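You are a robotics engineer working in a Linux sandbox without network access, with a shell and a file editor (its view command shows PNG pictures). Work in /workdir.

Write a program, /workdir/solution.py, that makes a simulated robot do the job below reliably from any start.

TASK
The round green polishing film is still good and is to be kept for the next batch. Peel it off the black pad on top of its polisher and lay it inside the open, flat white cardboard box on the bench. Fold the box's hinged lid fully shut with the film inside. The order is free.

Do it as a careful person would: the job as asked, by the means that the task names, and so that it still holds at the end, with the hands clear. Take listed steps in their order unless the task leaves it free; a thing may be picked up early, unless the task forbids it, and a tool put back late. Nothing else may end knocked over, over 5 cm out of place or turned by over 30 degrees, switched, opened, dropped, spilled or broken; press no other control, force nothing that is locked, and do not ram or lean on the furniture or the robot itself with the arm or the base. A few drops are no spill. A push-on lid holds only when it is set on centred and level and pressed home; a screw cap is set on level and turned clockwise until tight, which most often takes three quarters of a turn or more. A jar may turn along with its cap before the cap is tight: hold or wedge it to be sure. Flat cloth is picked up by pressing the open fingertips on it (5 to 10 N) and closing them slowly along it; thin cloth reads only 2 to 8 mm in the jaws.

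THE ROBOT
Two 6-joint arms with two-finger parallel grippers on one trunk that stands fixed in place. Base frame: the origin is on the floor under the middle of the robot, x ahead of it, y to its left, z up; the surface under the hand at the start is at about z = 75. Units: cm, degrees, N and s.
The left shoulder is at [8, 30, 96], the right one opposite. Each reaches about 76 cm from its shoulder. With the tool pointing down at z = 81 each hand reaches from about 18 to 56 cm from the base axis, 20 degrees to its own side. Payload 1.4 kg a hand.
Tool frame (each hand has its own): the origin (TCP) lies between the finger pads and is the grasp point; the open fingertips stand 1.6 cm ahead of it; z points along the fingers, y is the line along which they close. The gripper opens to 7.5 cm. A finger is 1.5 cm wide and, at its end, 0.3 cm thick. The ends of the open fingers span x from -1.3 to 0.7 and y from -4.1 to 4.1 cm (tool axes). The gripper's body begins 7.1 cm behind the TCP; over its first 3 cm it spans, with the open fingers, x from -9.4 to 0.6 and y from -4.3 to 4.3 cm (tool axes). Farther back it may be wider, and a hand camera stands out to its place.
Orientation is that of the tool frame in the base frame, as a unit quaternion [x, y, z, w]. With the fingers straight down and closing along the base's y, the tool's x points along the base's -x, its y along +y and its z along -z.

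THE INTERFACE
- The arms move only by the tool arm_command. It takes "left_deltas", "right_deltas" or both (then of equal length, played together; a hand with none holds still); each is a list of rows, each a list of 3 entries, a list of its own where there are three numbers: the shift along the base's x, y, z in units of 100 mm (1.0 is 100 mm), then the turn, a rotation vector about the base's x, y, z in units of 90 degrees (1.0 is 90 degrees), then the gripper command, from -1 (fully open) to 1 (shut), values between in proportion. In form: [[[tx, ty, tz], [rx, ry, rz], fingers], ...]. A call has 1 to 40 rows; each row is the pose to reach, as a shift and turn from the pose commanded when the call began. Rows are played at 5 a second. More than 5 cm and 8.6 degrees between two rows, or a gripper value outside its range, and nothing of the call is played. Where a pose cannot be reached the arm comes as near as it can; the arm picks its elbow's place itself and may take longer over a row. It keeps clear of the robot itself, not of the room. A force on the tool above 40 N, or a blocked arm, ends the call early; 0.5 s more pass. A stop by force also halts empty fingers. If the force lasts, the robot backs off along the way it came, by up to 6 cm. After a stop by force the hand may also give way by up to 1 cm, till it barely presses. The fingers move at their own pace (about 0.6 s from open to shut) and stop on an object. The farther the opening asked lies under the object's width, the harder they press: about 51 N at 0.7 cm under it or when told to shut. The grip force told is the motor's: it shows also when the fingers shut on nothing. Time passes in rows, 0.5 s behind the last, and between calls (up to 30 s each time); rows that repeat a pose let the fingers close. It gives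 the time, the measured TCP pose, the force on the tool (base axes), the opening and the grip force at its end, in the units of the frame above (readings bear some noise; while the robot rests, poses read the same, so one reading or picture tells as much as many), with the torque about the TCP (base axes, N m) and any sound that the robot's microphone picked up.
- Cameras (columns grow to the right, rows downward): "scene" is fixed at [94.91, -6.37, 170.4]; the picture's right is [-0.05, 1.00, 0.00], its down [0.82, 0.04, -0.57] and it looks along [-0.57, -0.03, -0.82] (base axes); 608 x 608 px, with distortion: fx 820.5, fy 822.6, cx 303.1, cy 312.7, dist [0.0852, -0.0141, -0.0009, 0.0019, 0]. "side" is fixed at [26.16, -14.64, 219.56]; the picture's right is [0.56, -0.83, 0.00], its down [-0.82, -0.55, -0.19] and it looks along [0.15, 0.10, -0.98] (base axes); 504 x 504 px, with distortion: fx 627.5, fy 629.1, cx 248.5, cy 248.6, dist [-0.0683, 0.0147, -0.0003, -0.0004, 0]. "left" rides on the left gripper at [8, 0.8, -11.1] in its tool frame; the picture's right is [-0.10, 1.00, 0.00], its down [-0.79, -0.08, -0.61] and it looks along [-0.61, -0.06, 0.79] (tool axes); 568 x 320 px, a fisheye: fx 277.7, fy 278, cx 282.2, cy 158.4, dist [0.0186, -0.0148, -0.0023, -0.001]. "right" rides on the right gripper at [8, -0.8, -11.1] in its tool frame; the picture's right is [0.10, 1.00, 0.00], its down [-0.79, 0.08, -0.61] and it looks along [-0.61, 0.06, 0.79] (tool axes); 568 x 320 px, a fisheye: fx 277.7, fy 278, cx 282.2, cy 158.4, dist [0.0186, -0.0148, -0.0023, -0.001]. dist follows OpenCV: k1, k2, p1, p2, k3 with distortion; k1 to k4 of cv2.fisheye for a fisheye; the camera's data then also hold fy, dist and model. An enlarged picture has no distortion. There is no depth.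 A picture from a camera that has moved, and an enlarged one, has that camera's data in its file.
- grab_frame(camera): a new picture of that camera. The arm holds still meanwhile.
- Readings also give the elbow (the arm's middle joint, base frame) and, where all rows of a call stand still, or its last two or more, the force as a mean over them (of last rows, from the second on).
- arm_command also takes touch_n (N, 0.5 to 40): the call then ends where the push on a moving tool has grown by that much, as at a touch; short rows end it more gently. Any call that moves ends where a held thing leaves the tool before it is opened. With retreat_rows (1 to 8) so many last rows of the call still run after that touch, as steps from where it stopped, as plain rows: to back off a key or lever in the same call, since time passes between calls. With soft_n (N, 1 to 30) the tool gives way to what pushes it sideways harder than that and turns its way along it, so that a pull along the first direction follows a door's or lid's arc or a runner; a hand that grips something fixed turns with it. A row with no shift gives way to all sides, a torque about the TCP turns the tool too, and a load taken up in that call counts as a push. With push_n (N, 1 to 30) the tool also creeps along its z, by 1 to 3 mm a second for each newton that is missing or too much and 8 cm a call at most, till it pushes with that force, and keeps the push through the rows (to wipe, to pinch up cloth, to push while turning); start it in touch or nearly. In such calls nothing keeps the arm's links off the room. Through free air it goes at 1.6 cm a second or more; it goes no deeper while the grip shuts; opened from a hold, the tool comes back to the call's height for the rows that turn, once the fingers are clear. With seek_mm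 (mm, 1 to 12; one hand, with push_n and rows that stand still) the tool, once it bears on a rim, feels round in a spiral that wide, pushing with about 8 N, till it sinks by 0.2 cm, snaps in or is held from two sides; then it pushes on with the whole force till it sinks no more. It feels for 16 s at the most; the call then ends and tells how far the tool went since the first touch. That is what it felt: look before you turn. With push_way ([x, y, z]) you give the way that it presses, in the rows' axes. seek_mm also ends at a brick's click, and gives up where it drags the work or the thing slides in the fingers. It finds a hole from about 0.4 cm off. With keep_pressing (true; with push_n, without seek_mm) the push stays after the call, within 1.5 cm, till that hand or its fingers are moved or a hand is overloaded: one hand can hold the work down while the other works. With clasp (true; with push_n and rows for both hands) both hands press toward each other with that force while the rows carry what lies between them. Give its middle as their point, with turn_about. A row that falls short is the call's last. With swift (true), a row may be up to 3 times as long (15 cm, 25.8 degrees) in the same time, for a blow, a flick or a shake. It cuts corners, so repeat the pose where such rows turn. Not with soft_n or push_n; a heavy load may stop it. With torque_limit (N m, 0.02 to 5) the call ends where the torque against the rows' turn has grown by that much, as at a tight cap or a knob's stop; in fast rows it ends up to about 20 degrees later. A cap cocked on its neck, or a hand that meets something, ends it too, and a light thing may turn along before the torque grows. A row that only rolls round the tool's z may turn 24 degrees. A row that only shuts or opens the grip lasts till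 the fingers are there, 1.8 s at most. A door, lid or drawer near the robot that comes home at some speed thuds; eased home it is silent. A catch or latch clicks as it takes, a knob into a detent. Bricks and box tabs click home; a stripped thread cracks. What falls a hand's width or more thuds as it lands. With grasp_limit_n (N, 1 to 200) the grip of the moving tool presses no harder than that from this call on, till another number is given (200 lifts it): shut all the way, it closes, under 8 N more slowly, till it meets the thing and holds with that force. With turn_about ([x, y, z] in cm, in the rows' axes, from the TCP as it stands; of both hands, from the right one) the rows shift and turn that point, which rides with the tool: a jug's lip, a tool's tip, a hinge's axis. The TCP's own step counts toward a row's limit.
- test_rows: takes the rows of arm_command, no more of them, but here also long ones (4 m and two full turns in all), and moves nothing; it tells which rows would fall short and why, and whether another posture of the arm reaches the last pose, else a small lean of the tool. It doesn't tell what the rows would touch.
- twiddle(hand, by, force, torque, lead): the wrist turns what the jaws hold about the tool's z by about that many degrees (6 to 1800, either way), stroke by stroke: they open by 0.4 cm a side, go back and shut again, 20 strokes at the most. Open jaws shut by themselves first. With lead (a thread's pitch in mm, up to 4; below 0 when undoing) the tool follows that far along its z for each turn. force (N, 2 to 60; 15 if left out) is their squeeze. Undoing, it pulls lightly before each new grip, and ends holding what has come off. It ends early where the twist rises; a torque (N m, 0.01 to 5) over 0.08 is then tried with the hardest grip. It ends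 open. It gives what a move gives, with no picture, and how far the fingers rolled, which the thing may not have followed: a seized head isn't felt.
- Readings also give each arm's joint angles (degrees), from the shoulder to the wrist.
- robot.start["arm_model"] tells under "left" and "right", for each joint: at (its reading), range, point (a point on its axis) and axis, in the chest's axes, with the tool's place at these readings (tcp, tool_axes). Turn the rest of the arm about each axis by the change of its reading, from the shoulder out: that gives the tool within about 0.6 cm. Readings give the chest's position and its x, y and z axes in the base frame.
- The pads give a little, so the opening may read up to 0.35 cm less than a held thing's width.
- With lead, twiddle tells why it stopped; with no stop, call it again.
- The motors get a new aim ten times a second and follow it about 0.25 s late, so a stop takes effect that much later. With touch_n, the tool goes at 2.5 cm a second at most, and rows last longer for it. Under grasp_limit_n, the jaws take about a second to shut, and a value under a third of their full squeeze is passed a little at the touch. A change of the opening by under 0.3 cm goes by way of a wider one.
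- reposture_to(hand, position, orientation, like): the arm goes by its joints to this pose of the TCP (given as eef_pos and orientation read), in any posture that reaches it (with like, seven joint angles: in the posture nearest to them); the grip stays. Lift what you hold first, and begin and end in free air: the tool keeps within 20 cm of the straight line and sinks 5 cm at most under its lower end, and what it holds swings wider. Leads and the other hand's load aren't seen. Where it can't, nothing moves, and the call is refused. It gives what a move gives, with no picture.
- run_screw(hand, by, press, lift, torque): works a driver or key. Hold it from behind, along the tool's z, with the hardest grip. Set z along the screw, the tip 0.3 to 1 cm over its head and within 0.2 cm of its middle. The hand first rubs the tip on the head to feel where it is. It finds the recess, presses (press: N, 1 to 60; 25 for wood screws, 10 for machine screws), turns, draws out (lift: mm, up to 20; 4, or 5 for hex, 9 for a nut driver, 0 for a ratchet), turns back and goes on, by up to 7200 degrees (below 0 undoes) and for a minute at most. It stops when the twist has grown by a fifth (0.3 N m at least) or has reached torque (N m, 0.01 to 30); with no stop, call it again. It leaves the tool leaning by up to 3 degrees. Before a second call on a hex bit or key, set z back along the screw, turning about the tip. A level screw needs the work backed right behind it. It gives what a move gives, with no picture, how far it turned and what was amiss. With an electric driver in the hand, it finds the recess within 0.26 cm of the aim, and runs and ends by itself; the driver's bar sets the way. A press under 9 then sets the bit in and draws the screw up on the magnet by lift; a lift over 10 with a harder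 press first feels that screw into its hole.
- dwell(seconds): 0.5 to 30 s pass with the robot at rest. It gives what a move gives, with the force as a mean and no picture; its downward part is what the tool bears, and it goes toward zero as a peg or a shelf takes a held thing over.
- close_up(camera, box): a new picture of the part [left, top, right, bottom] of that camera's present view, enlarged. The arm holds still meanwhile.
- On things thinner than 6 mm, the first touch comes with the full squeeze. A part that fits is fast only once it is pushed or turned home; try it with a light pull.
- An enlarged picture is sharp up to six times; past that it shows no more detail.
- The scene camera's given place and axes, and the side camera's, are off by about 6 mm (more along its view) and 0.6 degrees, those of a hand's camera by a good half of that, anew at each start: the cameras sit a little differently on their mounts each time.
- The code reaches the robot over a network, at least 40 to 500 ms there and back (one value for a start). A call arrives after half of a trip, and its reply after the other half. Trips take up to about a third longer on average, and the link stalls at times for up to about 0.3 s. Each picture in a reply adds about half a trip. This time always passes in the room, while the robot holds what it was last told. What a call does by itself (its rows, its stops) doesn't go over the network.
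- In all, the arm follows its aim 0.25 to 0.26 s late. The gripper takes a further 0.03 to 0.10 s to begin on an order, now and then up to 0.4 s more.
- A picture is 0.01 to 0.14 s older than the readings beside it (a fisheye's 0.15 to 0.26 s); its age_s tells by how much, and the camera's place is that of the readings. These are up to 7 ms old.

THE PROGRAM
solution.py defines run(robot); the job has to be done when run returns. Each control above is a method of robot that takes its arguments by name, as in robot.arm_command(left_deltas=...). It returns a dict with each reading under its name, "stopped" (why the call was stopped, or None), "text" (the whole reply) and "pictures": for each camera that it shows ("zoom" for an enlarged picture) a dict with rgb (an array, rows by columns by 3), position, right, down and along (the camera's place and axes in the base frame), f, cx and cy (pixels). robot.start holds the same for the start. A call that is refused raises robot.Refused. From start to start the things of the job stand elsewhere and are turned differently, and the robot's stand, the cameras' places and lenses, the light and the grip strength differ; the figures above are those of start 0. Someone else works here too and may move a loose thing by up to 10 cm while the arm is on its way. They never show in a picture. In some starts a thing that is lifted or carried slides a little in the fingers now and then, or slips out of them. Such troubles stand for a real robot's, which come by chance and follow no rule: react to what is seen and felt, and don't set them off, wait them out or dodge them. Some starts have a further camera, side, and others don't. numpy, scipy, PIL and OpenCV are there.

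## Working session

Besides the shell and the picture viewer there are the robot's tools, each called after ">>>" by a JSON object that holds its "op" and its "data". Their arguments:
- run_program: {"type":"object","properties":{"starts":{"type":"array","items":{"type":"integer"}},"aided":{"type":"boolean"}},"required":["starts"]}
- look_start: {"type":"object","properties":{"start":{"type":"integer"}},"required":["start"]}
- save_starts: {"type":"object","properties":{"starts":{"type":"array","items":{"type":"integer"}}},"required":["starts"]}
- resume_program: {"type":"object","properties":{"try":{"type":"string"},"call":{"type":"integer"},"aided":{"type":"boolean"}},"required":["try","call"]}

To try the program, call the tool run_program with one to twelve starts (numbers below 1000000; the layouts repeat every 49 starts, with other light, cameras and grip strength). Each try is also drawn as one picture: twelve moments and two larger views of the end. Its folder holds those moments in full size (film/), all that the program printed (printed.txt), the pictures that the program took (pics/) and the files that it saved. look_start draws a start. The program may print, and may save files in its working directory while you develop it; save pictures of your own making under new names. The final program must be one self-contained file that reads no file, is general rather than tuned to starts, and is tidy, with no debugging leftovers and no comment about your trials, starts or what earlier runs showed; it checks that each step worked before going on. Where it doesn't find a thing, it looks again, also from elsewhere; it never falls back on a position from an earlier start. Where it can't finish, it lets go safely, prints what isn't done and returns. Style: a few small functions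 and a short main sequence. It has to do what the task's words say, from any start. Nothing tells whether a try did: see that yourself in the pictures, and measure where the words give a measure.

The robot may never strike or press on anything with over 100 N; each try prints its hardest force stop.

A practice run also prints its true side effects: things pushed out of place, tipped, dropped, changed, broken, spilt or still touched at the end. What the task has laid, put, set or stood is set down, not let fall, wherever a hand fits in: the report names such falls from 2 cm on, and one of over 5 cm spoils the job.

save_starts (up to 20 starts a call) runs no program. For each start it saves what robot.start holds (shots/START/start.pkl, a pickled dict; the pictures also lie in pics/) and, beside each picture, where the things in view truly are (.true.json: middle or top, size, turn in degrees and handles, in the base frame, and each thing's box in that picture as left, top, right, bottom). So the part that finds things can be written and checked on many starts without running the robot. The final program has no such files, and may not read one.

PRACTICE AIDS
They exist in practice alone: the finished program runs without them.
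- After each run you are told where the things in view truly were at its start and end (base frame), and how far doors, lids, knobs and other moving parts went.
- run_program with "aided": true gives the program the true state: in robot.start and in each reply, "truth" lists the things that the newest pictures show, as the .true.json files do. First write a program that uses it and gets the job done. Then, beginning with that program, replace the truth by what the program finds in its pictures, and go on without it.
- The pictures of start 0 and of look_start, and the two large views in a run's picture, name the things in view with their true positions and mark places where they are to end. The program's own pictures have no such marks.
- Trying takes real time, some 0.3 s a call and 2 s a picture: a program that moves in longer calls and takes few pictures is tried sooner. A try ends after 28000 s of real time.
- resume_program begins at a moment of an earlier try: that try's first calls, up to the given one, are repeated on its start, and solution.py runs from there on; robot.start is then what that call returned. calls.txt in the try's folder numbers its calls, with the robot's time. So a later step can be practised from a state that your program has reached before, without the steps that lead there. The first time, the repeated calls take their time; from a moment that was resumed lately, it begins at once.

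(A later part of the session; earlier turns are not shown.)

```bash
cd /workdir/dev/p; cat e_steps.py z_dbg.py z_opt.py
```

```text
# ---------------------------------------------------------------- finding

def rest(arm, azimuth):
    arm.swing(Frame(arm.base + 25 * way(azimuth) + 101 * UP, tool(azimuth, 20, 0)))


def lookout(arm, heading):
    """A pose above everything on the bench, with the camera facing along the heading."""
    return Frame(arm.base + 36 * way(heading) + 113 * UP, tool(heading, 62, 90 * arm.side))


def overviews(robot, arms):
    for camera in ('scene', 'side'):
        if camera in robot.start['pictures']:
            yield View(robot.grab_frame(camera=camera)['pictures'][camera])
    for arm in arms:
        for inward in (0, 30):
            arm.swing(lookout(arm, -inward * arm.side))
            yield arm.view()
        rest(arm, 0)


def find_pad(robot, arms):
    """The middle of the pad under the green film, turned as its polisher is."""
    for view in overviews(robot, arms):
        score, disc = find_disc(view, [60, 0], 60, range(80, 121, 2))
        if score > 15:
            film = fit_film(view, disc, 1)[0].p
            plates = find_squares(view, level(film, bearing(film)).out(PLATE), 1.6, PLATE_HALF,
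                                  bearing(film) + np.arange(-45, 45, 1.5), 0.5)
            return level(film, plates[0].yaw)
    raise GiveUp('the green film was not found')


def sight_film(arm, near, span):
    """The film, measured in a close-up; it is to lie within `span` of `near`."""
    view = arm.view(grid(near, 8 + span / 2, 8 + span / 2))
    score, disc = find_disc(view, near.p, span, near.p[2] + np.linspace(-span, span, 13))
    film, clear = fit_film(view, disc, span / 3)
    if score < 10 or clear.mean() < 0.3:
        raise GiveUp('the film is not on its pad')
    return film


def sight_box(arm, near):
    """The box, if it stands within 3 cm of `near`, and the close-up that shows it."""
    view = arm.view(grid(near, 11, 11))
    rims = find_squares(view, near.out(RIM_HIGH * UP), 3, RIM_HALF, near.yaw + np.arange(-6, 7, 3), 0.6)
    box, clear = fit_box(view, rims[0].shifted(-RIM_HIGH * UP), 1.5)
    return box if clear.mean() > 0.38 else None, view


def on_bench(arm, box):
    far = max(np.linalg.norm(box.p - arm.pose.p) / 15, 1)
    return arm.learn(box, BENCH_Z * UP, [np.inf, np.inf, 0.25 * far, 0.7 * far**2])


def look_down(arm, spot):
    reach = min(np.linalg.norm((spot - arm.base)[:2]) + 2, 45)
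    heading = arm.radial(spot) + arm.side * np.degrees(9 / reach)
    arm.swing(Frame(arm.base + reach * way(heading) + 104 * UP, tool(heading, 38, 90 * arm.side)))


def find_box(arm, pad):
    """Look down on the bench before the polisher, from place to place, for the box and its lid."""
    for aside in (0, 10, -10, 20, -20):
        spot = pad.out([-29, aside * arm.side, 0]) * [1, 1, 0] + (BENCH_Z + RIM_HIGH) * UP
        look_down(arm, spot)
        rims = find_squares(arm.view(), spot, 20, RIM_HALF, range(0, 90, 3), 0.6)
        box, view = sight_box(arm, rims[0].shifted(-RIM_HIGH * UP))
        if box:
            turned = [Frame(box.p, box.R * turn('z', angle)) for angle in (0, 90, 180, 270)]
            votes = [lid_vote(view, box) for box in turned]
            if max(votes) > max(-0.1, sorted(votes)[-2] + 0.3):
                return on_bench(arm, turned[np.argmax(votes)])
    raise GiveUp('the open box was not found')


def look_at_pad(arm, pad):
    heading = arm.radial(pad.p)
    arm.swing(Frame(pad.p - 17 * way(heading) + 12 * UP, tool(heading + 12 * arm.side, 62, 90 * arm.side)))
    return sight_film(arm, pad, 6)


# ---------------------------------------------------------------- the job

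def tip_at(point, R):
    return Frame(point - R.apply(TIP), R)


def plan_stroke(arm, pad):
    """Poses of a fingertip that comes down on the film and draws it outward between two posts."""
    options = []
    for face, aslant, skew, tilt, start in product((-90, 0, 90), (-15, 0, 15), range(-30, 31, 15),
                                                   (60, 66, 72), (1.8, 3, 4.2)):
        inward = pad.yaw + face + aslant
        R = tool(inward + skew, tilt, 0)
        touch = tip_at(pad.p - start * way(inward) + 0.5 * UP, R)
        end = touch.shifted((start - 7) * way(inward))
        options.append((abs(aslant) / 50 + abs(skew) / 60 + abs(tilt - 66) / 30 + (start - 1.8) / 3,
                        [touch, end, touch.shifted(4 * UP), end.shifted(4 * UP)]))
    return choose(arm, options, polisher_blocks(pad))[:2]


def slide_film(arm, pad):
    """Stroke the film until its edge stands out far enough over the pad's rim; gives the film."""
    touch, end = plan_stroke(arm, pad)
    length = np.linalg.norm(end.p - touch.p)
    outward, depth, slid = (end.p - touch.p) / length, 1.5, -np.inf
    for _ in range(8):
        film = look_at_pad(arm, pad)
        before, slid = slid, (film.p - pad.p) @ outward
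        if slid > 3.2:
            return film
        if slid < before + 0.3:
            depth += 0.4
        stroke = min(length, 5.1 - slid) * outward
        arm.swing(touch.shifted(9 * UP + 6 * outward))
        arm.move(touch.shifted(4 * UP), touch.shifted(UP))
        arm.move(touch.shifted(-depth * UP), touch.shifted(stroke - depth * UP), step=0.3)
        arm.move(touch.shifted(stroke - 0.8 * outward + 3 * UP), step=0.5)
        arm.move(touch.shifted(9 * UP + 6 * outward))
    raise GiveUp('the film does not slide on its pad')


def peel_film(arm, pad, film):
    """Pinch the edge that stands out and lift the film off. Tells whether the jaws hold it."""
    inward, options = bearing(pad.p - film.p), []
    for skew, tilt, roll in product(range(-30, 31, 15), (66, 72, 78), (90, -90)):
        ahead = way(inward + skew)
        pinch = Frame(film.p - 6.4 * ahead + 0.7 * UP, tool(inward + skew, tilt, roll * arm.side))
        before = pinch.shifted(0.6 * UP - 3.5 * ahead)
        options.append((abs(skew) / 30 + abs(tilt - 72) / 12 + (roll < 0),
                        [pinch, before, before.shifted(3.5 * UP - ahead), pinch.shifted(10 * UP - 8 * ahead)]))
    pinch, before, near, clear = choose(arm, options, polisher_blocks(pad), 2.6)
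    arm.swing(clear)
    arm.move(near)
    shift = sight_film(arm, level(film.p), 2).p - film.p
    arm.opening = 2.6
    arm.move(before.shifted(shift))
    arm.settle(pinch.shifted(shift))
    arm.grip(0)
    arm.move(pinch.shifted(4 * UP), step=0.5)
    arm.move(clear)
    return arm.width > 0.07


def roll_down(heading, tilt, roll):
    """Poses in the box's frame that land the film's free edge at a wall and unroll it from there."""
    slope, R = np.radians(90 - tilt), tool(heading, tilt, roll)
    landed = np.array([4.8 - FREE_FILM * np.cos(slope), FREE_FILM * np.sin(slope)])
    curled = [np.array([6.6 - FREE_FILM + radius * (slope - np.sin(slope)),
                        max(radius * (1 - np.cos(slope)), 1.6)]) for radius in (FREE_FILM / slope, 3.5)]
    return [tip_at(along * way(heading) + (FLOOR + high) * UP, R)
            for along, high in (landed + [0, 8], landed + [0, 2], landed, *curled)]


def lay_film(arm, pad, box):
    """Unroll the film into the box and let go; gives the box, or None if it has been moved."""
    rolled = 90 * np.sign(joints(arm.side, arm.aim)[5])
    options = [(abs(tilt - 40) / 25 + abs((heading + 45) % 90 - 45) / 60 + 1.5 * (roll != rolled),
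                [box.carry(pose) for pose in roll_down(heading, tilt, roll)])
               for heading, tilt, roll in product(range(0, 360, 15), range(0, 51, 10), (90, -90))]
    poses = choose(arm, options, polisher_blocks(pad) + [lid_block(box)], 2.0)
    above, *path = [box.inverse().carry(pose) for pose in poses]
    arm.swing(box.carry(above))
    for pose in path:
        arm.settle(box.carry(pose))
        seen, _ = sight_box(arm, box)
        if not seen or np.linalg.norm(seen.p - box.p) > 2.5:
            arm.move(box.carry(above))
            return None
        box = on_bench(arm, seen)
    arm.settle(box.carry(path[-1]))
    arm.grip(2.0)
    arm.move(arm.aim.shifted(arm.aim.R.apply(-3.5 * UP)), step=0.4)
    arm.move(box.carry(path[0]))
    arm.grip(0)
    return box


def film_offset(arm, box):
    """The box as it now stands, and where the film's middle lies in it."""
    seen, view = sight_box(arm, box)
    if not seen:
        raise GiveUp('the box was lost from sight')
    score, disc = find_disc(view, seen.p, 8, [seen.p[2] + FLOOR])
    if score < 15:
        raise GiveUp('the film is not in the box')
    offset = seen.into(fit_film(view, Frame(disc.p, seen.R), 0.5)[0].p)
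    return on_bench(arm, seen), offset


def fold_lid(arm, pad, box):
    """Come up behind the lid with a fingertip, swing it over and press it home."""
    def behind_lid(angle, aside, R, off=0.5):
        return tip_at(lid_frame(box, angle).out([12, aside, -off]), R)

    options = []
    for heading, tilt, roll, aside in product(range(0, 360, 45), (0, 20, 35), (90, -90, 0), (0, -4, 4)):
        R = tool(box.yaw + heading, tilt, roll * arm.side)
        arc = [behind_lid(angle, aside, R) for angle in range(135, -1, -15)]
        start = arc[0].shifted(3 * way(box.yaw))
        lean = R.apply(UP) - tool(box.yaw + 180, 20, 0).apply(UP)
        options.append((2 * np.linalg.norm(lean) + abs(aside) / 5 + (roll != 90) * 0.4,
                        [start.shifted(10 * UP), start, *arc]))
    above, start, *arc = choose(arm, options, polisher_blocks(pad))
    arm.move(arm.aim.shifted((100 - arm.aim.p[2]) * UP))
    arm.swing(above)
    arm.move(start, arc[0])
    arm.move(*arc[1:], step=0.55)
    arm.move(arc[-1].shifted(-1.1 * UP), step=0.15)
    arm.move(arc[-1].shifted(6 * UP), step=0.5)
    arm.move(arc[-1].shifted(16 * UP))


def run(robot):
    arms = Arm(robot, 1), Arm(robot, -1)
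    for arm in arms:
        rest(arm, 0)
    pad = find_pad(robot, arms)
    arm, idle = arms if pad.p[1] > 0 else arms[::-1]
    rest(idle, 35 * idle.side)
    box = find_box(arm, pad)
    arm.swing(lookout(arm, arm.radial(pad.p)))
    pad = level(arm.learn(look_at_pad(arm, pad), pad.p, [0.9, 0.9, 0.9, 0.4]).p, pad.yaw)
    if not any(peel_film(arm, pad, slide_film(arm, pad)) for _ in range(3)):
        raise GiveUp('the film could not be pinched')
    arm.swing(lookout(arm, arm.radial(pad.p)))
    for _ in range(3):
        box = lay_film(arm, pad, find_box(arm, pad))
        if box:
            break
    box, offset = film_offset(arm, box)
    fold_lid(arm, pad, box)
    look_down(arm, box.p)
    arm.view(grid(box, 11, 11))


# ---- development hooks
import inspect, traceback
np.set_printoptions(precision=2,suppress=True,linewidth=200)
def log(*a):
    with open('log.txt','a') as f: print(*a,file=f)
TRUTH={}; NCALL=[0]
def tru():
    f,b,l=(TRUTH.get(n) for n in ('polishing film','lapping film box','film box lid'))
    s=''
    if f: s+=' film %s top %s'%(f['centre'],f['top_z'])
    if b: s+=' box %s yaw %s tilt %s'%(b['centre'],b['yaw'],b['tilt'])
    if l and b: s+=' hinge %.0f lid %s'%(bearing(np.array(l['pivot'])-b['centre']),l['now'])
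    if f and l and b and f['centre'][2]<80: s+=' inbox %s'%level(b['centre'],bearing(np.array(l['pivot'])-b['centre'])).into(np.array(f['centre']))
    return s and 'TRUE'+s
def _hook(robot):
    for t in robot.start.get('truth',[]): TRUTH.setdefault(t['name'],t)
    for n in ('arm_command','grab_frame','close_up','dwell'):
        def wrap(fn,n):
            def f(**k):
                o=fn(**k); NCALL[0]+=1
                for t in o.get('truth',[]) or []:
                    if t['name'] in ('polishing film','lapping film box','film box lid'): TRUTH[t['name']]=t
                if n=='arm_command':
                    extra=[l for l in o['text'].split('\n') if not l.startswith(('left_','right_','t:','chest','right joints','left joints','stopped','truth'))]
                    if extra or o['stopped']: log('   !!',o['stopped'],extra)
                return o
            return f
        setattr(robot,n,wrap(getattr(robot,n),n))
_read=Arm.read
def _r(s,o):
    _read(s,o); s.o=o
Arm.read=_r
_play=Arm.play
def _p(s,poses,**k):
    try: _play(s,poses,**k)
    finally:
        o=s.o; st=[f for f in inspect.stack()[1:] if f.function not in ('move','swing','grip','_p','play')]
        fr=st[1] if st[0].function=='settle' else st[0]
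        log('#%d %s:%d%s'%(NCALL[0],fr.function,fr.lineno,'+'*(fr is not st[0])),s.name[0],'t',o['t'],'cmd',poses[-1].p,'lag',s.pose.p-poses[-1].p,'dR',(s.pose.R*poses[-1].R.inv()).as_rotvec(degrees=True).round(1),'w',s.width,'F',np.array(o[s.name+'_wrist_force']))
        if any(k in SRC(fr) for k in SHOTS): snap(s)
Arm.play=_p
SHOTS=[]
def SRC(fr): return (fr.code_context or [''])[0]
def snap(s):
    s.robot.grab_frame(camera=s.name); v=SCENE[0]; X=s.pose.out(TIP*2); u,w=v.pixels(X); Q=12*v.focal[0]/np.linalg.norm(X-v.eye)
    s.robot.close_up(camera='scene',box=[int(max(0,u-Q)),int(max(0,w-Q)),int(min(608,u+Q)),int(min(608,w+Q))]); log('      snap',tru())
SCENE=[]
def show(x):
    if isinstance(x,Frame): return '<%s yaw %.1f tilt %s>'%(x.p,x.yaw,np.degrees(x.R.apply(UP)[:2]).round(1))
    if isinstance(x,View): return 'view'
    if isinstance(x,tuple): return ' '.join(show(y) for y in x)
    if isinstance(x,np.ndarray) and x.size>8: return 'clear %.2f %s'%(x.mean(),x.reshape(4,-1).mean(1))
    if isinstance(x,(float,np.floating)): return '%.2f'%x
    return str(x)
def _trace(name,truth=False):
    fn=globals()[name]
    def f(*a,**k):
        r=fn(*a,**k); log('   #%d %s ->'%(NCALL[0],name),show(r),tru() if truth else ''); return r
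    globals()[name]=f
for _n in ('fit_box','fit_film','lid_vote','find_disc'): _trace(_n)
for _n in ('find_pad','find_box','slide_film','peel_film','lay_film','film_offset','fold_lid','sight_film','on_bench','lid_is_shut','nudge_film'):
    if _n in globals(): _trace(_n,True)
_learn=Arm.learn
def _l(s,*a):
    r=_learn(s,*a); log('   offsets',np.degrees(s.offsets).round(1)); return r
Arm.learn=_l
_choose=choose
def choose(arm,options,blocks,opening=0.0):
    r=_choose(arm,options,blocks,opening); pen=[o[0] for o in options if o[1] is r][0]
    z=r[0].R.apply(UP)
    log('   choose pen %.2f reach %.1f clear %.1f heading %.0f tilt %.0f q %s'%(pen,min(spare_reach(joints(arm.side,p)-arm.offsets) for p in r),clearance(np.vstack([p.out(hand_points(opening)) for p in r]),blocks),bearing(z),np.degrees(np.arccos(-z[2])),np.degrees(joints(arm.side,r[0])).round()))
    return r
_run=run
def run(robot):
    _hook(robot); log(tru())
    if 'scene' in robot.start['pictures']: SCENE.append(View(robot.start['pictures']['scene']))
    try: _run(robot)
    except Exception: log(traceback.format_exc()); print(traceback.format_exc().strip().split('\n')[-1])
    log('END',tru())
SHOTS=['stroke - depth','arm.grip(']
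```

```bash
cd /workdir/dev/p; cat t_cal.py t_tip.py t_tip2.py; cat ../mont.py; ls /workdir /workdir/runs /workdir/dev
```

```text
import sys,time,glob,pickle; sys.path.insert(0,'..')
for f in ('a_head','b_see','c_plan'): exec(open(f+'.py').read())
from lib import loadpic
np.set_printoptions(precision=2,suppress=True,linewidth=200)
L=pickle.load(open('../layouts.pkl','rb')); I=level([0,0,0])
def tcp(pic,side):
    cam=np.array([[-0.10*side,1,0],[-.79,-.08*side,-.61],[-.61,-.06*side,.79]])
    R=Rot.align_vectors(np.array([pic['right'],pic['down'],pic['along']]),cam)[0]
    return Frame(pic['position']-R.apply([8,.8*side,-11.1]),R)
def sightings(s):
    l=L[s]; side=1 if l['film'][1]>0 else -1; box=level([*l['box'][:2],75],l['hinge'])
    f=sorted(x for x in glob.glob(f'/workdir/runs/013_start{s}/pics/*.png') if '000_' not in x)
    S=[]
    for k in (0,1,2):
        P=tcp(loadpic(f[2*k]),side); v=View(loadpic(f[2*k+1]),I)
        if k==1:
            sc,f0=find_disc(v,l["film"],8,np.arange(95,109.)); g,sup=fit_film(v,f0,2); X=level(l['film'])
        else:
            sq=find_squares(v,box.p+1.4*UP,5,6.9,box.yaw+np.arange(-6,7,3),0.6)
            g,sup=fit_box(v,Frame(sq[0].p-1.4*UP,sq[0].R),2); X=box
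        S.append((joints(side,P),P.inverse().carry(g),X,k,g))
    return side,S
if __name__=='__main__':
  for s in (0,13,16,19,23,29,34,7):
    side,S=sightings(s)
    def res(d,w=True):
        o=[]
        for q,loc,X,k,g in S:
            T=tool_pose(side,q+d).carry(loc); r=np.r_[T.p-X.p,np.degrees(T.R.apply(UP)[:2]),((T.yaw-X.yaw+180)%360-180)*(k!=1)]
            o.append(r*([[.5,.5,.5,.05,.05,.3],[1,1,1,.3,.3,0],[1,1,1,.3,.3,.3]][k] if w else 1))
        return np.concatenate(o+[np.degrees(d)*.05]) if w else o
    d=least_squares(res,np.zeros(6)).x
    print(s,np.degrees(d).round(1)); 
    for a,b in zip(res(np.zeros(6),False),res(d,False)): print('    raw',a.round(1),' fit',b.round(1))
from t_cal import *
from lib import rays
FINGER=np.array([[0.65,2.27,-5.9],[0.65,2.25,-5.15],[0.65,0.65,-1.15],[0.65,0.2,1.6]])
def fit_fingers(view,image,hand):
    corners=np.vstack([FINGER,FINGER[::-1]*[1,-1,1]])
    points=np.linspace(corners[:-1],corners[1:],19)[1::2].reshape(-1,3); tang=np.tile(np.diff(corners,axis=0),(9,1)); tang*=0.1/np.linalg.norm(tang,axis=1)[:,None]
    eye=hand.into(view.eye)
    f,clear=fit_outline(view,-image,Frame(view.eye,hand.R),points-eye,tang,0.3,False)
    return Frame(f.out(-eye),f.R),clear,points
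D=[]
for s in (0,13,16,19,23,29,34,7):
    side=1 if L[s]['film'][1]>0 else -1
    f=sorted(x for x in glob.glob(f'/workdir/runs/013_start{s}/pics/*.png') if '000_' not in x and 'zoom' not in x)
    ps=[loadpic(x) for x in f]; D.append((s,side,ps))
ims=[];M=[];al=[]
for s,side,ps in D:
    v=View(ps[0]); P=tcp(ps[0],side); o=[]
    for sel in (ps,ps[:2],ps[:1],ps[1:2]):
        G=np.max([View(p).grey for p in sel],0); H,clear,pts=fit_fingers(v,G,P); E=P.inverse().carry(H)
        o.append('%s %s %.2f'%(E.out(TIP)-TIP,E.R.as_rotvec(degrees=True).round(1),clear.mean()))
        if sel is ps:
            M.append(np.r_[E.out(TIP)-TIP,E.R.as_rotvec(degrees=True)])
            Y,Z=np.meshgrid(np.arange(-3,3,.0125),np.arange(2.5,-6.5,-.0125))
            al.append(v.sample(G,H.out(np.stack([0*Y+.65,Y*side,Z],-1).reshape(-1,3))).reshape(Y.shape))
    print(s,' | '.join(o))
print(np.mean(M,0),np.std(M,0))
im=cv2.cvtColor(np.nan_to_num(np.mean(al,0)).astype(np.uint8),cv2.COLOR_GRAY2BGR)
for p in pts: cv2.circle(im,(int((p[1]+3)*80),int((2.5-p[2])*80)),1,(0,0,255),-1)
cv2.imwrite('../m.png',im)
from t_cal import *
from lib import load
import multiprocessing as mp
FINGER=np.array([[0.65,2.27,-5.9],[0.65,2.25,-5.15],[0.65,0.65,-1.15],[0.65,0.2,1.6]])
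def fit(view,image,hand,w,F):
    c=np.vstack([F,F[-1]*[1,0,1]])+[0,w/2,0]; P=[];T=[]
    for cc in (c,c[::-1]*[1,-1,1]):
        P.append(np.linspace(cc[:-1],cc[1:],13)[1::2].reshape(-1,3)); T.append(np.tile(np.diff(cc,axis=0),(6,1)))
    P=np.vstack(P);T=np.vstack(T); T*=0.1/np.linalg.norm(T,axis=1)[:,None]; eye=hand.into(view.eye)
    f,clear=fit_outline(view,-image,Frame(view.eye,hand.R),P-eye,T,0.3,False)
    return hand.inverse().carry(Frame(f.out(-eye),f.R)),clear
def job(a):
    i,n,F=a; d,_=load(i); v=View(d['pictures'][n]); H=Frame(d[n+'_eef_pos'],Rot.from_quat(d[n+'_orientation']))
    E,cl=fit(v,v.grey,H,7.5,F); return np.r_[E.out(TIP)-TIP,E.R.as_rotvec(degrees=True),min(cl.reshape(2,-1).mean(1)),i,n=='left']
if __name__=='__main__':
    F=FINGER
    with mp.Pool(4) as p: R=np.array(p.map(job,[(i,n,F) for i in range(49) for n in ('left','right')]))
    G=R[R[:,6]>.4]; print(len(G),'mean',np.mean(G,0),'median',np.median(G,0),'std',G.std(0))
    ray=np.array([-.5,0,.86]); print('along',(G[:,:3]@ray).mean(),(G[:,:3]@ray).std(),'perp',(G[:,:3]@[.86,0,.5]).mean(),(G[:,:3]@[.86,0,.5]).std())
    for s in (0,13,16,19,23,29,34,7): print(R[2*s+(L[s]['film'][1]<0)])
import sys,cv2,numpy as np
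out=sys.argv[1]; ncol=int(sys.argv[2]); W=int(sys.argv[3]); fs=sys.argv[4:]
ims=[]
for f in fs:
    im=cv2.imread(f); h,w=im.shape[:2]; im=cv2.resize(im,(W,int(W*h/w)),interpolation=cv2.INTER_AREA if W<w else cv2.INTER_CUBIC)
    cv2.putText(im,f.split('/')[-1][:-4],(5,18),0,0.55,(0,0,255),2); ims.append(im)
while len(ims)%ncol: ims.append(ims[0]*0)
rows=[]
for i in range(0,len(ims),ncol):
    r=ims[i:i+ncol]; H=max(a.shape[0] for a in r)
    rows.append(np.hstack([np.pad(a,((0,H-a.shape[0]),(0,0),(0,0))) for a in r]))
cv2.imwrite(out,np.vstack(rows))
/workdir:
dev
pics
runs
shots
solution.py
start0

/workdir/dev:
core.py
e1.py
e2.py
e3.py
e4.py
e5.py
e6.py
e7.py
kin.py
layouts.pkl
lib.py
m.png
m1.png
m2.png
mont.py
montage.py
p
plan.py
summary.py
t1.py
t10.py
t11.py
t12.py
t2.py
t3.py
t4.py
t5.py
t6.py
t7.py
t8.py
t9.py
vis.py

/workdir/runs:
004_start2
005_start2
006_start2
007_start2
008_start2
009_start2
010_start2
011_start2
012_start2
013_start0
013_start13
013_start16
013_start19
013_start23
013_start29
013_start34
013_start7
014_start0
014_start7
015_start0
015_start7
```

```bash
cd /workdir; cat runs/015_start7/log.txt | cut -c1-230
```

```text
TRUE film [61.8, 3.1, 101.9] top 101.9 box [31.4, 4.7, 75.7] yaw -179.0 tilt 0 hinge -88 lid 125.0
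#1 rest:426 l t 4.4 cmd [ 31.  30. 101.] lag [0.24 0.02 0.1 ] dR [ 0.  -0.2 -0.2] w 0.02 F [ 2.1 -0.8  2. ]
#2 rest:426 r t 8.9 cmd [ 31. -30. 101.] lag [ 0.23 -0.05 -0.03] dR [-0.1 -0.   0.1] w 0.03 F [ 3.5 -1.7  2.5]
   #3 find_disc -> 42.54 <[ 60.    1.5 104. ] yaw 0.0 tilt [0. 0.]> 
   #3 fit_film -> <[ 60.18   2.83 102.46] yaw -0.8 tilt [0.4 1.7]> clear 0.72 [0.69 0.74 0.74 0.71] 
   #3 find_pad -> <[ 60.18   2.83 102.46] yaw -1.8 tilt [0. 0.]> TRUE film [61.8, 3.1, 101.9] top 101.9 box [31.4, 4.7, 75.7] yaw -179.0 tilt 0 hinge -88 lid 125.0
#4 rest:426 r t 14.7 cmd [ 26.48 -44.34 101.  ] lag [0.11 0.12 0.06] dR [-0.3  0.1  0.4] w 0.03 F [ 0.2 -0.6  1.8]
#5 look_down:483 l t 20.3 cmd [ 38.29   9.23 104.  ] lag [-0.2   0.26 -0.02] dR [-0.2  0.5  0.3] w 0.02 F [-1.1  2.1 -0.8]
   #8 fit_box -> <[30.8   3.92 75.79] yaw -0.7 tilt [0.8 1.4]> clear 0.77 [0.81 0.84 0.84 0.58] 
   #8 lid_vote -> -0.68 
   #8 lid_vote -> -0.75 
   #8 lid_vote -> -0.94 
   #8 lid_vote -> 0.67 
   offsets [-0.  -0.5  0.7 -0.3 -0.8  0.5]
   #8 on_bench -> <[30.86  4.75 75.06] yaw -90.6 tilt [0. 0.]> TRUE film [61.8, 3.1, 101.9] top 101.9 box [31.4, 4.7, 75.7] yaw -179.0 tilt 0 hinge -88 lid 125.0
   #8 find_box -> <[30.86  4.75 75.06] yaw -90.6 tilt [0. 0.]> TRUE film [61.8, 3.1, 101.9] top 101.9 box [31.4, 4.7, 75.7] yaw -179.0 tilt 0 hinge -88 lid 125.0
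#9 run:647 l t 24.3 cmd [ 38.18  13.86 113.  ] lag [-0.04 -0.29 -0.05] dR [ 0.1  0.6 -0.4] w 0.02 F [ 3.  -2.   2.3]
#10 look_at_pad:503 l t 27.3 cmd [ 44.98  10.45 114.46] lag [-0.12  0.26 -0.18] dR [ 0.1  0.4 -0.4] w 0.02 F [-3.2  5.1 -4. ]
   #12 find_disc -> 55.34 <[ 61.68   2.83 101.46] yaw 0.0 tilt [0. 0.]> 
   #12 fit_film -> <[ 61.39   3.08 101.65] yaw 0.0 tilt [0.6 0.8]> clear 0.77 [0.79 0.72 0.79 0.79] 
   #12 sight_film -> <[ 61.39   3.08 101.65] yaw 0.0 tilt [0.6 0.8]> TRUE film [61.8, 3.1, 101.9] top 101.9 box [31.4, 4.7, 75.7] yaw -179.0 tilt 0 hinge -88 lid 125.0
   offsets [-1.   0.8  1.5 -0.  -1.2  1.4]
   choose pen 0.00 reach 8.5 clear 3.4 heading -2 tilt 66 q [-35.  61.  65. 114. -30. -15.]
#13 look_at_pad:503 l t 29.0 cmd [ 45.39  10.32 114.06] lag [-0.19 -0.03 -0.11] dR [ 0.5  0.1 -0.5] w 0.02 F [-3.7  5.1 -5.4]
   #15 find_disc -> 54.02 <[ 61.1    2.72 102.06] yaw 0.0 tilt [0. 0.]> 
   #15 fit_film -> <[ 60.81   2.96 102.2 ] yaw -0.4 tilt [-0.1  0.1]> clear 0.77 [0.79 0.71 0.79 0.79] 
   #15 sight_film -> <[ 60.81   2.96 102.2 ] yaw -0.4 tilt [-0.1  0.1]> TRUE film [61.8, 3.1, 101.9] top 101.9 box [31.4, 4.7, 75.7] yaw -179.0 tilt 0 hinge -88 lid 125.0
#16 slide_film:540 l t 34.7 cmd [ 51.34   3.02 112.21] lag [-0.11 -0.13  0.25] dR [-0.1 -0.2 -0.5] w 0.02 F [-6.4  4.7 -4.7]
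#17 slide_film:541 l t 37.6 cmd [ 57.34   2.83 104.21] lag [-0.02 -0.05  0.46] dR [-0.4 -0.3  0.2] w 0.02 F [ 2.5 -2.4  2.4]
#18 slide_film:542 l t 43.7 cmd [ 52.14   2.99 101.71] lag [ 1.07 -0.1   1.49] dR [-1.7 -2.9  0.8] w 0.02 F [ 5.7 -3.3  3.4]
      snap TRUE film [58.6, 3.2, 101.9] top 101.9 box [31.4, 4.7, 75.7] yaw -179.0 tilt 0 hinge -88 lid 125.0
#21 slide_film:543 l t 46.4 cmd [ 52.94   2.97 106.21] lag [-0.07  0.11 -0.14] dR [ 0.1 -0.2  0.2] w 0.02 F [-3.9  3.9 -2.8]
#22 slide_film:544 l t 48.5 cmd [ 51.34   3.02 112.21] lag [ 0.24 -0.02 -0.98] dR [ 0.6  0.7 -0.3] w 0.02 F [ 0.   1.  -3.3]
#23 look_at_pad:503 l t 53.6 cmd [ 45.39  10.32 114.06] lag [ 0.17 -0.04 -0.16] dR [0.1 0.3 0.2] w 0.02 F [ 2.3 -1.3  2.5]
   #25 find_disc -> 55.01 <[ 57.1    3.22 102.06] yaw 0.0 tilt [0. 0.]> 
   #25 fit_film -> <[ 57.17   3.21 102.05] yaw -0.9 tilt [-0.4  0. ]> clear 0.73 [0.77 0.58 0.79 0.79] 
   #25 sight_film -> <[ 57.17   3.21 102.05] yaw -0.9 tilt [-0.4  0. ]> TRUE film [58.4, 3.2, 101.9] top 101.9 box [31.4, 4.7, 75.7] yaw -179.0 tilt 0 hinge -88 lid 125.0
   #25 slide_film -> <[ 57.17   3.21 102.05] yaw -0.9 tilt [-0.4  0. ]> TRUE film [58.4, 3.2, 101.9] top 101.9 box [31.4, 4.7, 75.7] yaw -179.0 tilt 0 hinge -88 lid 125.0
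   choose pen 0.00 reach 10.6 clear 2.0 heading -8 tilt 72 q [-44.  72.  96.  88. -34.  77.]
#26 peel_film:558 l t 56.9 cmd [ 42.91   5.23 112.75] lag [0.07 0.08 0.27] dR [-0.1 -0.2 -0.2] w 0.02 F [-1.5  4.2 -1.3]
#27 peel_film:559 l t 58.8 cmd [ 46.37   4.74 106.85] lag [-0.04 -0.02  0.56] dR [-0.5 -0.2  0.1] w 0.02 F [ 0.3 -0.6  3.6]
   #29 find_disc -> 54.40 <[ 57.17   3.71 102.05] yaw 0.0 tilt [0. 0.]> 
   #29 fit_film -> <[ 57.39   3.56 101.89] yaw -0.2 tilt [-0.3 -0.2]> clear 0.77 [0.74 0.79 0.78 0.77] 
   #29 sight_film -> <[ 57.39   3.56 101.89] yaw -0.2 tilt [-0.3 -0.2]> TRUE film [58.4, 3.2, 101.9] top 101.9 box [31.4, 4.7, 75.7] yaw -179.0 tilt 0 hinge -88 lid 125.0
#30 peel_film:562 l t 60.7 cmd [ 47.59   4.94 103.19] lag [-0.07 -0.17  0.56] dR [-0.7 -0.4 -0.2] w 2.58 F [ 1.  -1.1  3.8]
#31 peel_film:563+ l t 62.9 cmd [ 51.13   4.62 102.04] lag [-0.26  0.27 -0.13] dR [-0.1  0.3  0.1] w 2.58 F [-3.1  2.5 -0.6]
#32 peel_film:563+ l t 63.9 cmd [ 51.31   4.18 102.72] lag [-0.12  0.2  -0.  ] dR [-0.   0.3  0.2] w 2.58 F [-2.   2.8  0.3]
#33 peel_film:563+ l t 64.7 cmd [ 51.17   4.25 102.59] lag [0.   0.09 0.15] dR [-0.1  0.2  0.2] w 2.58 F [-0.3  0.3  1.5]
#34 peel_film:563+ l t 65.5 cmd [ 51.05   4.37 102.44] lag [ 0.1  -0.09  0.37] dR [-0.3 -0.1  0.2] w 2.58 F [ 1.6 -1.8  0.9]
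#35 peel_film:564 l t 67.2 cmd [ 51.05   4.37 102.44] lag [ 0.13 -0.04  0.36] dR [-0.3 -0.1  0.2] w 0.16 F [ 0.9 -0.4  1.3]
      snap TRUE film [58.5, 3.2, 101.9] top 102.5 box [31.4, 4.7, 75.7] yaw -179.0 tilt 0 hinge -88 lid 125.0
#38 peel_film:565 l t 69.8 cmd [ 50.83   4.11 106.75] lag [ 0.08  0.05 -1.07] dR [ 0.8  0.6 -0.1] w 0.16 F [-0.3 -0.3 -2.4]
#39 peel_film:566 l t 72.6 cmd [ 42.91   5.23 112.75] lag [ 0.26 -0.25 -0.28] dR [ 0.3  0.3 -0.5] w 0.16 F [ 3.  -2.5 -2. ]
   #39 peel_film -> True TRUE film [48.9, 3.9, 108.5] top 112.4 box [31.4, 4.7, 75.7] yaw -179.0 tilt 0 hinge -88 lid 125.0
#40 run:651 l t 76.6 cmd [ 38.2   13.91 113.  ] lag [ 0.26 -0.27  0.36] dR [-0.5 -0.4  0.4] w 0.16 F [ 1.7 -3.7  3.4]
#41 look_down:483 l t 79.4 cmd [ 38.68   9.17 104.  ] lag [0.04 0.23 0.12] dR [-0.1 -0.6  0.2] w 0.16 F [-0.1  1.3 -0.5]
   #44 fit_box -> <[30.35  5.15 75.08] yaw 87.7 tilt [ 1.1 -0.4]> clear 0.75 [0.84 0.85 0.53 0.77] 
   #44 lid_vote -> -0.78 
   #44 lid_vote -> -1.00 
   #44 lid_vote -> 0.76 
   #44 lid_vote -> -0.64 
   offsets [-1.1  0.8  1.5 -0.1 -1.2  1.4]
   #44 on_bench -> <[30.37  5.15 75.05] yaw -92.3 tilt [0. 0.]> TRUE film [41.1, 8.3, 98.0] top 103.9 box [31.4, 4.7, 75.7] yaw -179.0 tilt 0 hinge -88 lid 125.0
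   #44 find_box -> <[30.37  5.15 75.05] yaw -92.3 tilt [0. 0.]> TRUE film [41.1, 8.3, 98.0] top 103.9 box [31.4, 4.7, 75.7] yaw -179.0 tilt 0 hinge -88 lid 125.0
   choose pen 0.65 reach 8.9 clear 3.4 heading -17 tilt 30 q [-62.  88. 105. 141. -21.  49.]
#45 lay_film:588 l t 84.2 cmd [29.17  5.52 93.93] lag [ 0.12 -0.13  0.49] dR [-0.5 -0.1 -0.6] w 0.15 F [0.2 0.  1.8]
#46 lay_film:590+ l t 87.4 cmd [29.06  5.65 87.44] lag [ 0.07 -0.17  0.46] dR [-0.4 -0.2 -0.4] w 0.15 F [0.7 0.9 2. ]
   #48 fit_box -> <[29.78  5.23 74.94] yaw -91.5 tilt [1.4 0.6]> clear 0.70 [0.35 0.74 0.83 0.87] 
   offsets [-1.9  0.2  1.1  0.1 -2.8  0.4]
   #48 on_bench -> <[29.95  5.2  75.05] yaw -90.9 tilt [0. 0.]> TRUE film [31.8, 4.6, 81.7] top 87.8 box [31.4, 4.7, 75.7] yaw -179.0 tilt 0 hinge -88 lid 125.0
#49 lay_film:590+ l t 89.6 cmd [28.68  5.71 85.47] lag [ 0.17 -0.17  0.46] dR [ 0.1 -0.3 -0.4] w 0.15 F [0.2 0.1 2.5]
   #51 fit_box -> <[30.    5.28 75.01] yaw -90.6 tilt [0.1 0.1]> clear 0.69 [0.3  0.74 0.84 0.86] 
   offsets [-2.   0.2  1.1  0.1 -2.9  0.3]
   #51 on_bench -> <[30.02  5.27 75.01] yaw -90.6 tilt [0. 0.]> TRUE film [32.9, 4.4, 80.2] top 85.8 box [31.4, 4.7, 75.7] yaw -179.0 tilt 0 hinge -88 lid 125.0
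#52 lay_film:590+ l t 92.4 cmd [27.07  6.21 81.35] lag [ 0.09 -0.19  0.31] dR [-0.2 -0.1 -0.4] w 0.15 F [0.4 0.2 4. ]
#53 lay_film:590+ l t 93.2 cmd [27.14  6.23 81.5 ] lag [ 0.03 -0.19  0.16] dR [-0.5 -0.  -0.4] w 0.15 F [-0.2  0.3  0.6]
#54 lay_film:590+ l t 94.0 cmd [27.21  6.23 81.65] lag [-0.04 -0.04 -0.03] dR [-0.5  0.3 -0.2] w 0.15 F [-0.3  0.4  0.1]
#55 lay_film:590+ l t 94.8 cmd [27.27  6.08 81.83] lag [-0.04  0.09 -0.07] dR [ 0.   0.6 -0.2] w 0.15 F [-1.1  2.3  0.2]
   #57 fit_box -> <[29.98  5.26 75.02] yaw -90.6 tilt [-0.3  0.2]> clear 0.61 [0.27 0.65 0.82 0.71] 
   offsets [-1.9  0.2  1.   0.1 -2.9  0.4]
   #57 on_bench -> <[29.98  5.25 75.01] yaw -90.6 tilt [0. 0.]> TRUE film [32.3, 4.7, 77.0] top 81.5 box [31.4, 4.7, 75.7] yaw -179.0 tilt 0 hinge -88 lid 125.0 inbox [0.03 0.9  1.3 ]
#58 lay_film:590+ l t 97.5 cmd [26.1   6.26 78.62] lag [ 0.17 -0.16  0.24] dR [-0.1  0.4 -0.3] w 0.15 F [0.3 0.  2.3]
#59 lay_film:590+ l t 98.3 cmd [25.89  6.51 78.31] lag [ 0.15 -0.2   0.29] dR [-0.1  0.2 -0.4] w 0.15 F [0.8 0.1 1.1]
   #61 fit_box -> <[29.9   5.29 75.03] yaw -90.7 tilt [0.2 0.2]> clear 0.54 [0.34 0.59 0.81 0.41] 
   offsets [-2.   0.   0.9  0.2 -3.   0.3]
   #61 on_bench -> <[29.92  5.27 75.02] yaw -90.6 tilt [0. 0.]> TRUE film [32.4, 4.6, 76.1] top 78.3 box [31.4, 4.7, 75.7] yaw -179.0 tilt 0 hinge -88 lid 125.0 inbox [0.13 1.   0.4 ]
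#62 lay_film:597 l t 100.6 cmd [25.9   6.48 78.29] lag [ 0.14 -0.12  0.24] dR [-0.3  0.1 -0.1] w 2.05 F [0.2 0.3 1.6]
      snap TRUE film [31.8, 4.7, 76.0] top 78.4 box [31.4, 4.7, 75.7] yaw -179.0 tilt 0 hinge -88 lid 125.0 inbox [0.01 0.4  0.3 ]
   !! None ["left hand out of reach, approached as far as the arm can: row 4 (row 4: the arm would meet the robot's body; short by 0.7 cm and 0.0 degrees)"]
#65 lay_film:598 l t 102.2 cmd [24.19  6.93 81.31] lag [ 1.32 -0.41 -2.56] dR [-0.1  0.4 -0.2] w 2.05 F [ 1.6 -2.5 -3. ]
#66 lay_film:599 l t 104.8 cmd [28.71  5.61 87.9 ] lag [-0.2   0.32 -0.33] dR [0.8 0.1 0.3] w 2.05 F [-1.1 -0.7 -3.2]
#67 lay_film:600 l t 106.6 cmd [28.71  5.61 87.9 ] lag [-0.2   0.31 -0.32] dR [ 0.8 -0.1  0.3] w 0.0 F [ 0.1 -1.6 -2.2]
      snap TRUE film [31.7, 4.6, 75.4] top 75.4 box [31.4, 4.7, 75.7] yaw -179.0 tilt 0 hinge -88 lid 125.0 inbox [ 0.11  0.3  -0.3 ]
   #69 lay_film -> <[29.92  5.27 75.02] yaw -90.6 tilt [0. 0.]> TRUE film [31.7, 4.6, 75.4] top 75.4 box [31.4, 4.7, 75.7] yaw -179.0 tilt 0 hinge -88 lid 125.0 inbox [ 0.11  0.3  -0.3 ]
   #71 fit_box -> <[30.1   5.28 75.07] yaw -90.5 tilt [ 0.3 -0. ]> clear 0.72 [0.43 0.76 0.82 0.88] 
   #71 find_disc -> 36.25 <[30.6   5.28 75.47] yaw 0.0 tilt [0. 0.]> 
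   #71 fit_film -> <[30.41  5.17 75.56] yaw -90.3 tilt [0.9 0. ]> clear 0.62 [0.59 0.64 0.67 0.59] 
   offsets [-2.   0.   1.   0.1 -3.   0.3]
   #71 on_bench -> <[30.1   5.29 75.06] yaw -90.4 tilt [0. 0.]> TRUE film [31.7, 4.6, 75.4] top 75.4 box [31.4, 4.7, 75.7] yaw -179.0 tilt 0 hinge -88 lid 125.0 inbox [ 0.11  0.3  -0.3 ]
   #71 film_offset -> <[30.1   5.29 75.06] yaw -90.4 tilt [0. 0.]> [0.11 0.31 0.49] TRUE film [31.7, 4.6, 75.4] top 75.4 box [31.4, 4.7, 75.7] yaw -179.0 tilt 0 hinge -88 lid 125.0 inbox [ 0.11  0.3  -0.3 ]
   choose pen 1.26 reach 6.7 clear 4.2 heading -45 tilt 20 q [-69.  53.  50. 165.  -8.  68.]
#72 fold_lid:630 l t 111.3 cmd [ 28.71   5.61 100.  ] lag [-0.05  0.04 -0.22] dR [ 0.9 -0.   0.1] w 0.0 F [ 3.1 -3.   0. ]
#73 fold_lid:631 l t 116.8 cmd [ 29.57 -13.16  96.19] lag [0.22 0.12 0.6 ] dR [-0.4 -0.6  0.7] w 0.0 F [0.  2.1 0. ]
#74 fold_lid:632 l t 120.5 cmd [ 29.59 -10.16  86.19] lag [-0.06 -0.11 -0.03] dR [ 0.2 -0.5  0.3] w 0.0 F [ 3.1 -9.8  0. ]
#76 fold_lid:633 l t 132.4 cmd [29.76 10.68 78.56] lag [ 0.08 -0.06  0.58] dR [-0.1 -0.6  0.4] w 0.0 F [ 0.4 -1.7  2. ]
#77 fold_lid:634 l t 134.6 cmd [29.76 10.68 77.46] lag [ 0.18 -0.05  0.6 ] dR [-0.  -0.6  0.3] w 0.0 F [-0.2 -0.5  1.4]
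#78 fold_lid:635 l t 138.2 cmd [29.76 10.68 84.56] lag [-0.13  0.32 -0.16] dR [0.7 0.2 0.1] w 0.0 F [-0.1  1.1 -1.8]
#79 fold_lid:636 l t 141.1 cmd [29.76 10.68 94.56] lag [-0.04  0.18 -0.25] dR [0.7 0.2 0.1] w 0.0 F [ 0.4  0.6 -2. ]
   #79 fold_lid -> None TRUE film [32.3, 6.7, 75.4] top 75.4 box [32.0, 6.5, 75.7] yaw -177.0 tilt 0 hinge -87 lid 0.4 inbox [-0.18  0.31 -0.3 ]
#80 look_down:483 l t 142.8 cmd [ 37.1   10.87 104.  ] lag [-0.08  0.15 -0.38] dR [ 1.1  0.9 -0.4] w 0.0 F [-0.1 -0.6 -2.3]
END TRUE film [32.3, 6.7, 75.4] top 75.4 box [32.0, 6.5, 75.7] yaw -177.0 tilt 0 hinge -87 lid 0.4 inbox [-0.18  0.31 -0.3 ]
```

```bash
cd /workdir; ls runs/015_start7 runs/015_start7/pics runs/015_start7/film; cat dev/lib.py; cat shots/7/pics/000_scene.true.json | head -c 3000
```

```text
runs/015_start7:
calls.txt
film
film.png
log.txt
pics
printed.txt
solution.py

runs/015_start7/film:
00_0s.png
01_9s.png
02_20s.png
03_35s.png
04_54s.png
05_64s.png
06_70s.png
07_84s.png
08_95s.png
09_107s.png
10_129s.png
11_143s.png

runs/015_start7/pics:
000_left.json
000_left.png
000_right.json
000_right.png
000_scene.json
000_scene.png
000_side.json
000_side.png
004_scene.json
004_scene.png
009_left.json
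009_left.png
010_left.json
010_left.png
011_zoom.json
011_zoom.png
015_left.json
015_left.png
016_zoom.json
016_zoom.png
018_left.json
018_left.png
019_zoom.json
019_zoom.png
025_left.json
025_left.png
026_zoom.json
026_zoom.png
031_left.json
031_left.png
032_zoom.json
032_zoom.png
036_left.json
036_left.png
037_zoom.json
037_zoom.png
045_left.json
045_left.png
046_zoom.json
046_zoom.png
053_left.json
053_left.png
054_left.json
054_left.png
055_zoom.json
055_zoom.png
059_left.json
059_left.png
060_zoom.json
060_zoom.png
063_left.json
063_left.png
064_zoom.json
064_zoom.png
070_left.json
070_left.png
071_zoom.json
071_zoom.png
074_left.json
074_left.png
075_zoom.json
075_zoom.png
078_left.json
078_left.png
079_zoom.json
079_zoom.png
084_left.json
084_left.png
085_zoom.json
085_zoom.png
086_left.json
086_left.png
087_zoom.json
087_zoom.png
100_left.json
100_left.png
101_zoom.json
101_zoom.png
import pickle,json,glob,os
import numpy as np, cv2
def load(s):
    d=pickle.load(open(f'/workdir/shots/{s}/start.pkl','rb'))
    T=[]
    for f in sorted(glob.glob(f'/workdir/shots/{s}/pics/*.true.json')):
        for t in json.load(open(f))['things']:
            if not any(u['name']==t['name'] and u['centre']==t['centre'] for u in T): T.append(t)
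    return d,T
def get(T,n): return next(t for t in T if t['name']==n)
def loadpic(f):
    p=json.load(open(f[:-4]+'.json'))
    for k in ('position','right','down','along','dist'):
        if k in p: p[k]=np.array(p[k],float)
    p['rgb']=cv2.imread(f)[:,:,::-1].copy()
    return p
def axes(p): return np.array([p['right'],p['down'],p['along']])
def project(p,X):
    c=(np.atleast_2d(X)-p['position'])@axes(p).T
    K=np.array([[p['f'],0,p['cx']],[0,p.get('fy',p['f']),p['cy']],[0,0,1.]])
    if p.get('model')=='fisheye':
        r=np.hypot(c[:,0],c[:,1]); th=np.arctan2(r,c[:,2]); k=p['dist']
        td=th*(1+k[0]*th**2+k[1]*th**4+k[2]*th**6+k[3]*th**8)
        return c[:,:2]*(td/np.maximum(r,1e-9))[:,None]*[K[0,0],K[1,1]]+K[:2,2]
    return cv2.projectPoints(c,np.zeros(3),np.zeros(3),K,np.array(p.get('dist',np.zeros(5)),float))[0][:,0]
def rays(p,uv):
    uv=np.atleast_2d(uv).astype(float)
    K=np.array([[p['f'],0,p['cx']],[0,p.get('fy',p['f']),p['cy']],[0,0,1.]])
    if p.get('model')=='fisheye': n=cv2.fisheye.undistortPoints(uv[:,None],K,np.array(p['dist'],float))[:,0]
    else: n=cv2.undistortPoints(uv[:,None],K,np.array(p.get('dist',np.zeros(5)),float))[:,0]
    d=np.c_[n,np.ones(len(n))]@axes(p)
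    return d/np.linalg.norm(d,axis=1)[:,None]
def tri(obs):
    A=np.zeros((3,3));b=np.zeros(3)
    for p,uv in obs:
        d=rays(p,uv)[0];M=np.eye(3)-np.outer(d,d);A+=M;b+=M@p['position']
    return np.linalg.solve(A,b)
{"time_s": 0.0, "things": [{"name": "polishing film", "centre": [61.8, 3.1, 101.9], "corners": [[68.2, 3.1, 101.9], [61.8, 9.4, 101.9], [55.5, 3.1, 101.9], [61.8, -3.3, 101.9]], "top_z": 101.9, "box": [417, 335, 512, 410]}, {"name": "lapping film box", "centre": [31.4, 4.7, 75.7], "size": [14.0, 14.0, 1.4], "yaw": -179.0, "tilt": 0, "foot_top_z": [75.0, 76.4], "box": [227, 350, 325, 435]}, {"name": "film box lid", "centre": [31.7, -6.4, 82.3], "handles": [[31.7, -10.6, 88.3]], "moves": "turns", "axis": [1.0, 0.02, 0.0], "pivot": [31.6, -2.3, 76.5], "now": 125.0, "shut_open": [0.0, 125.0], "box": [195, 404, 296, 436]}, {"name": "waste water tub", "centre": [41.0, -28.5, 80.0], "size": [16.0, 13.0, 10.0], "yaw": -90.0, "tilt": 0, "foot_top_z": [75.0, 85.0], "box": [160, 535, 282, 625]}, {"name": "bottle cap", "centre": [46.3, 21.7, 90.2], "size": [3.3, 3.3, 1.4], "yaw": -70.0, "tilt": 0, "foot_top_z": [89.5, 90.9], "box": [381, 294, 400, 313]}, {"name": "water bottle", "centre": [46.3, 21.7, 82.8], "size": [5.5, 5.5, 15.6], "yaw": -70.0, "tilt": 0, "foot_top_z": [75.0, 90.6], "box": [368, 307, 399, 350]}, {"name": "masking tape roll", "centre": [49.4, 32.3, 76.0], "size": [8.7, 8.7, 2.0], "yaw": -60.0, "tilt": 0, "foot_top_z": [75.0, 77.0], "box": [391, 303, 434, 327]}, {"name": "mains switch", "centre": [43.4, 43.4, 78.5], "handles": [[43.0, 43.3, 78.5]], "moves": "turns", "axis": [0.0, 0.0, 1.0], "pivot": [43.4, 43.4, 78.5], "now": 12.0, "shut_open": [-12.0, 12.0]}, {"name": "start key", "centre": [45.4, 46.2, 87.0], "handles": [[45.3, 46.2, 87.0]], "moves":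 "slides", "axis": [0.91, 0.0, -0.43], "now": -0.0, "shut_open": [0.0, 0.1]}, {"name": "bottle cap", "centre": [56.0, -40.5, 90.2], "size": [3.3, 3.3, 1.4], "yaw": -70.0, "tilt": 0, "foot_top_z": [89.5, 90.9]}, {"name": "clear key", "centre": [45.4, 48.4, 87.0], "handles": [[45.3, 48.4, 87.0]], "moves": "slides", "axis": [0.91, 0.0, -0.43], "now": -0.0, "shut_open": [0.0, 0.1]}, {"name": "water bottle", "centre": [56.0, -40.5, 82.8], "size": [5.5, 5.5, 15.6], "yaw": -70.0, "tilt": 0, "foot_top_z": [75.0, 90.6]}, {"name": "jog key", "centre": [45.4, 50.6, 87.0], "handles": [[45.3, 50.6, 87.0]], "moves": "slides", "axis": [0.91, 0.0, -0.43], "now": -0.0, "shut_open": [0.0, 0.1]}, {"name": "mode key", "centre": [46.1, 8.7, 87.0], "handles": [[46.0, 8.7, 87.0]], "moves": "slides", "axis": [0.91, -0.01, -0.43], "now": -0.0, "shut_open": [0.0, 0.1], "box": [359, 362, 366, 370]}, {"name": "front right clamp lever", "centre": [49.7, 42.4, 104.3], "handles": [[46.9, 43.2, 105.1]], "moves": "turns", "axis": [0.0, 0.0, -1.0], "pivot": [51.1, 42.2, 103.0], "now": 112.0, "shut_open": [0.0, 115.0], "box": [436, 164, 471, 198]}, {"name": "down key", "centre": [45.4, 52.9, 87.0], "handles": [[45.3, 52.9, 87.0]], "moves": "slides", "axis": [0.91, 0.0, -0.43], "now": -0.0, "shut_open": [0.0, 0.1]}]}
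```

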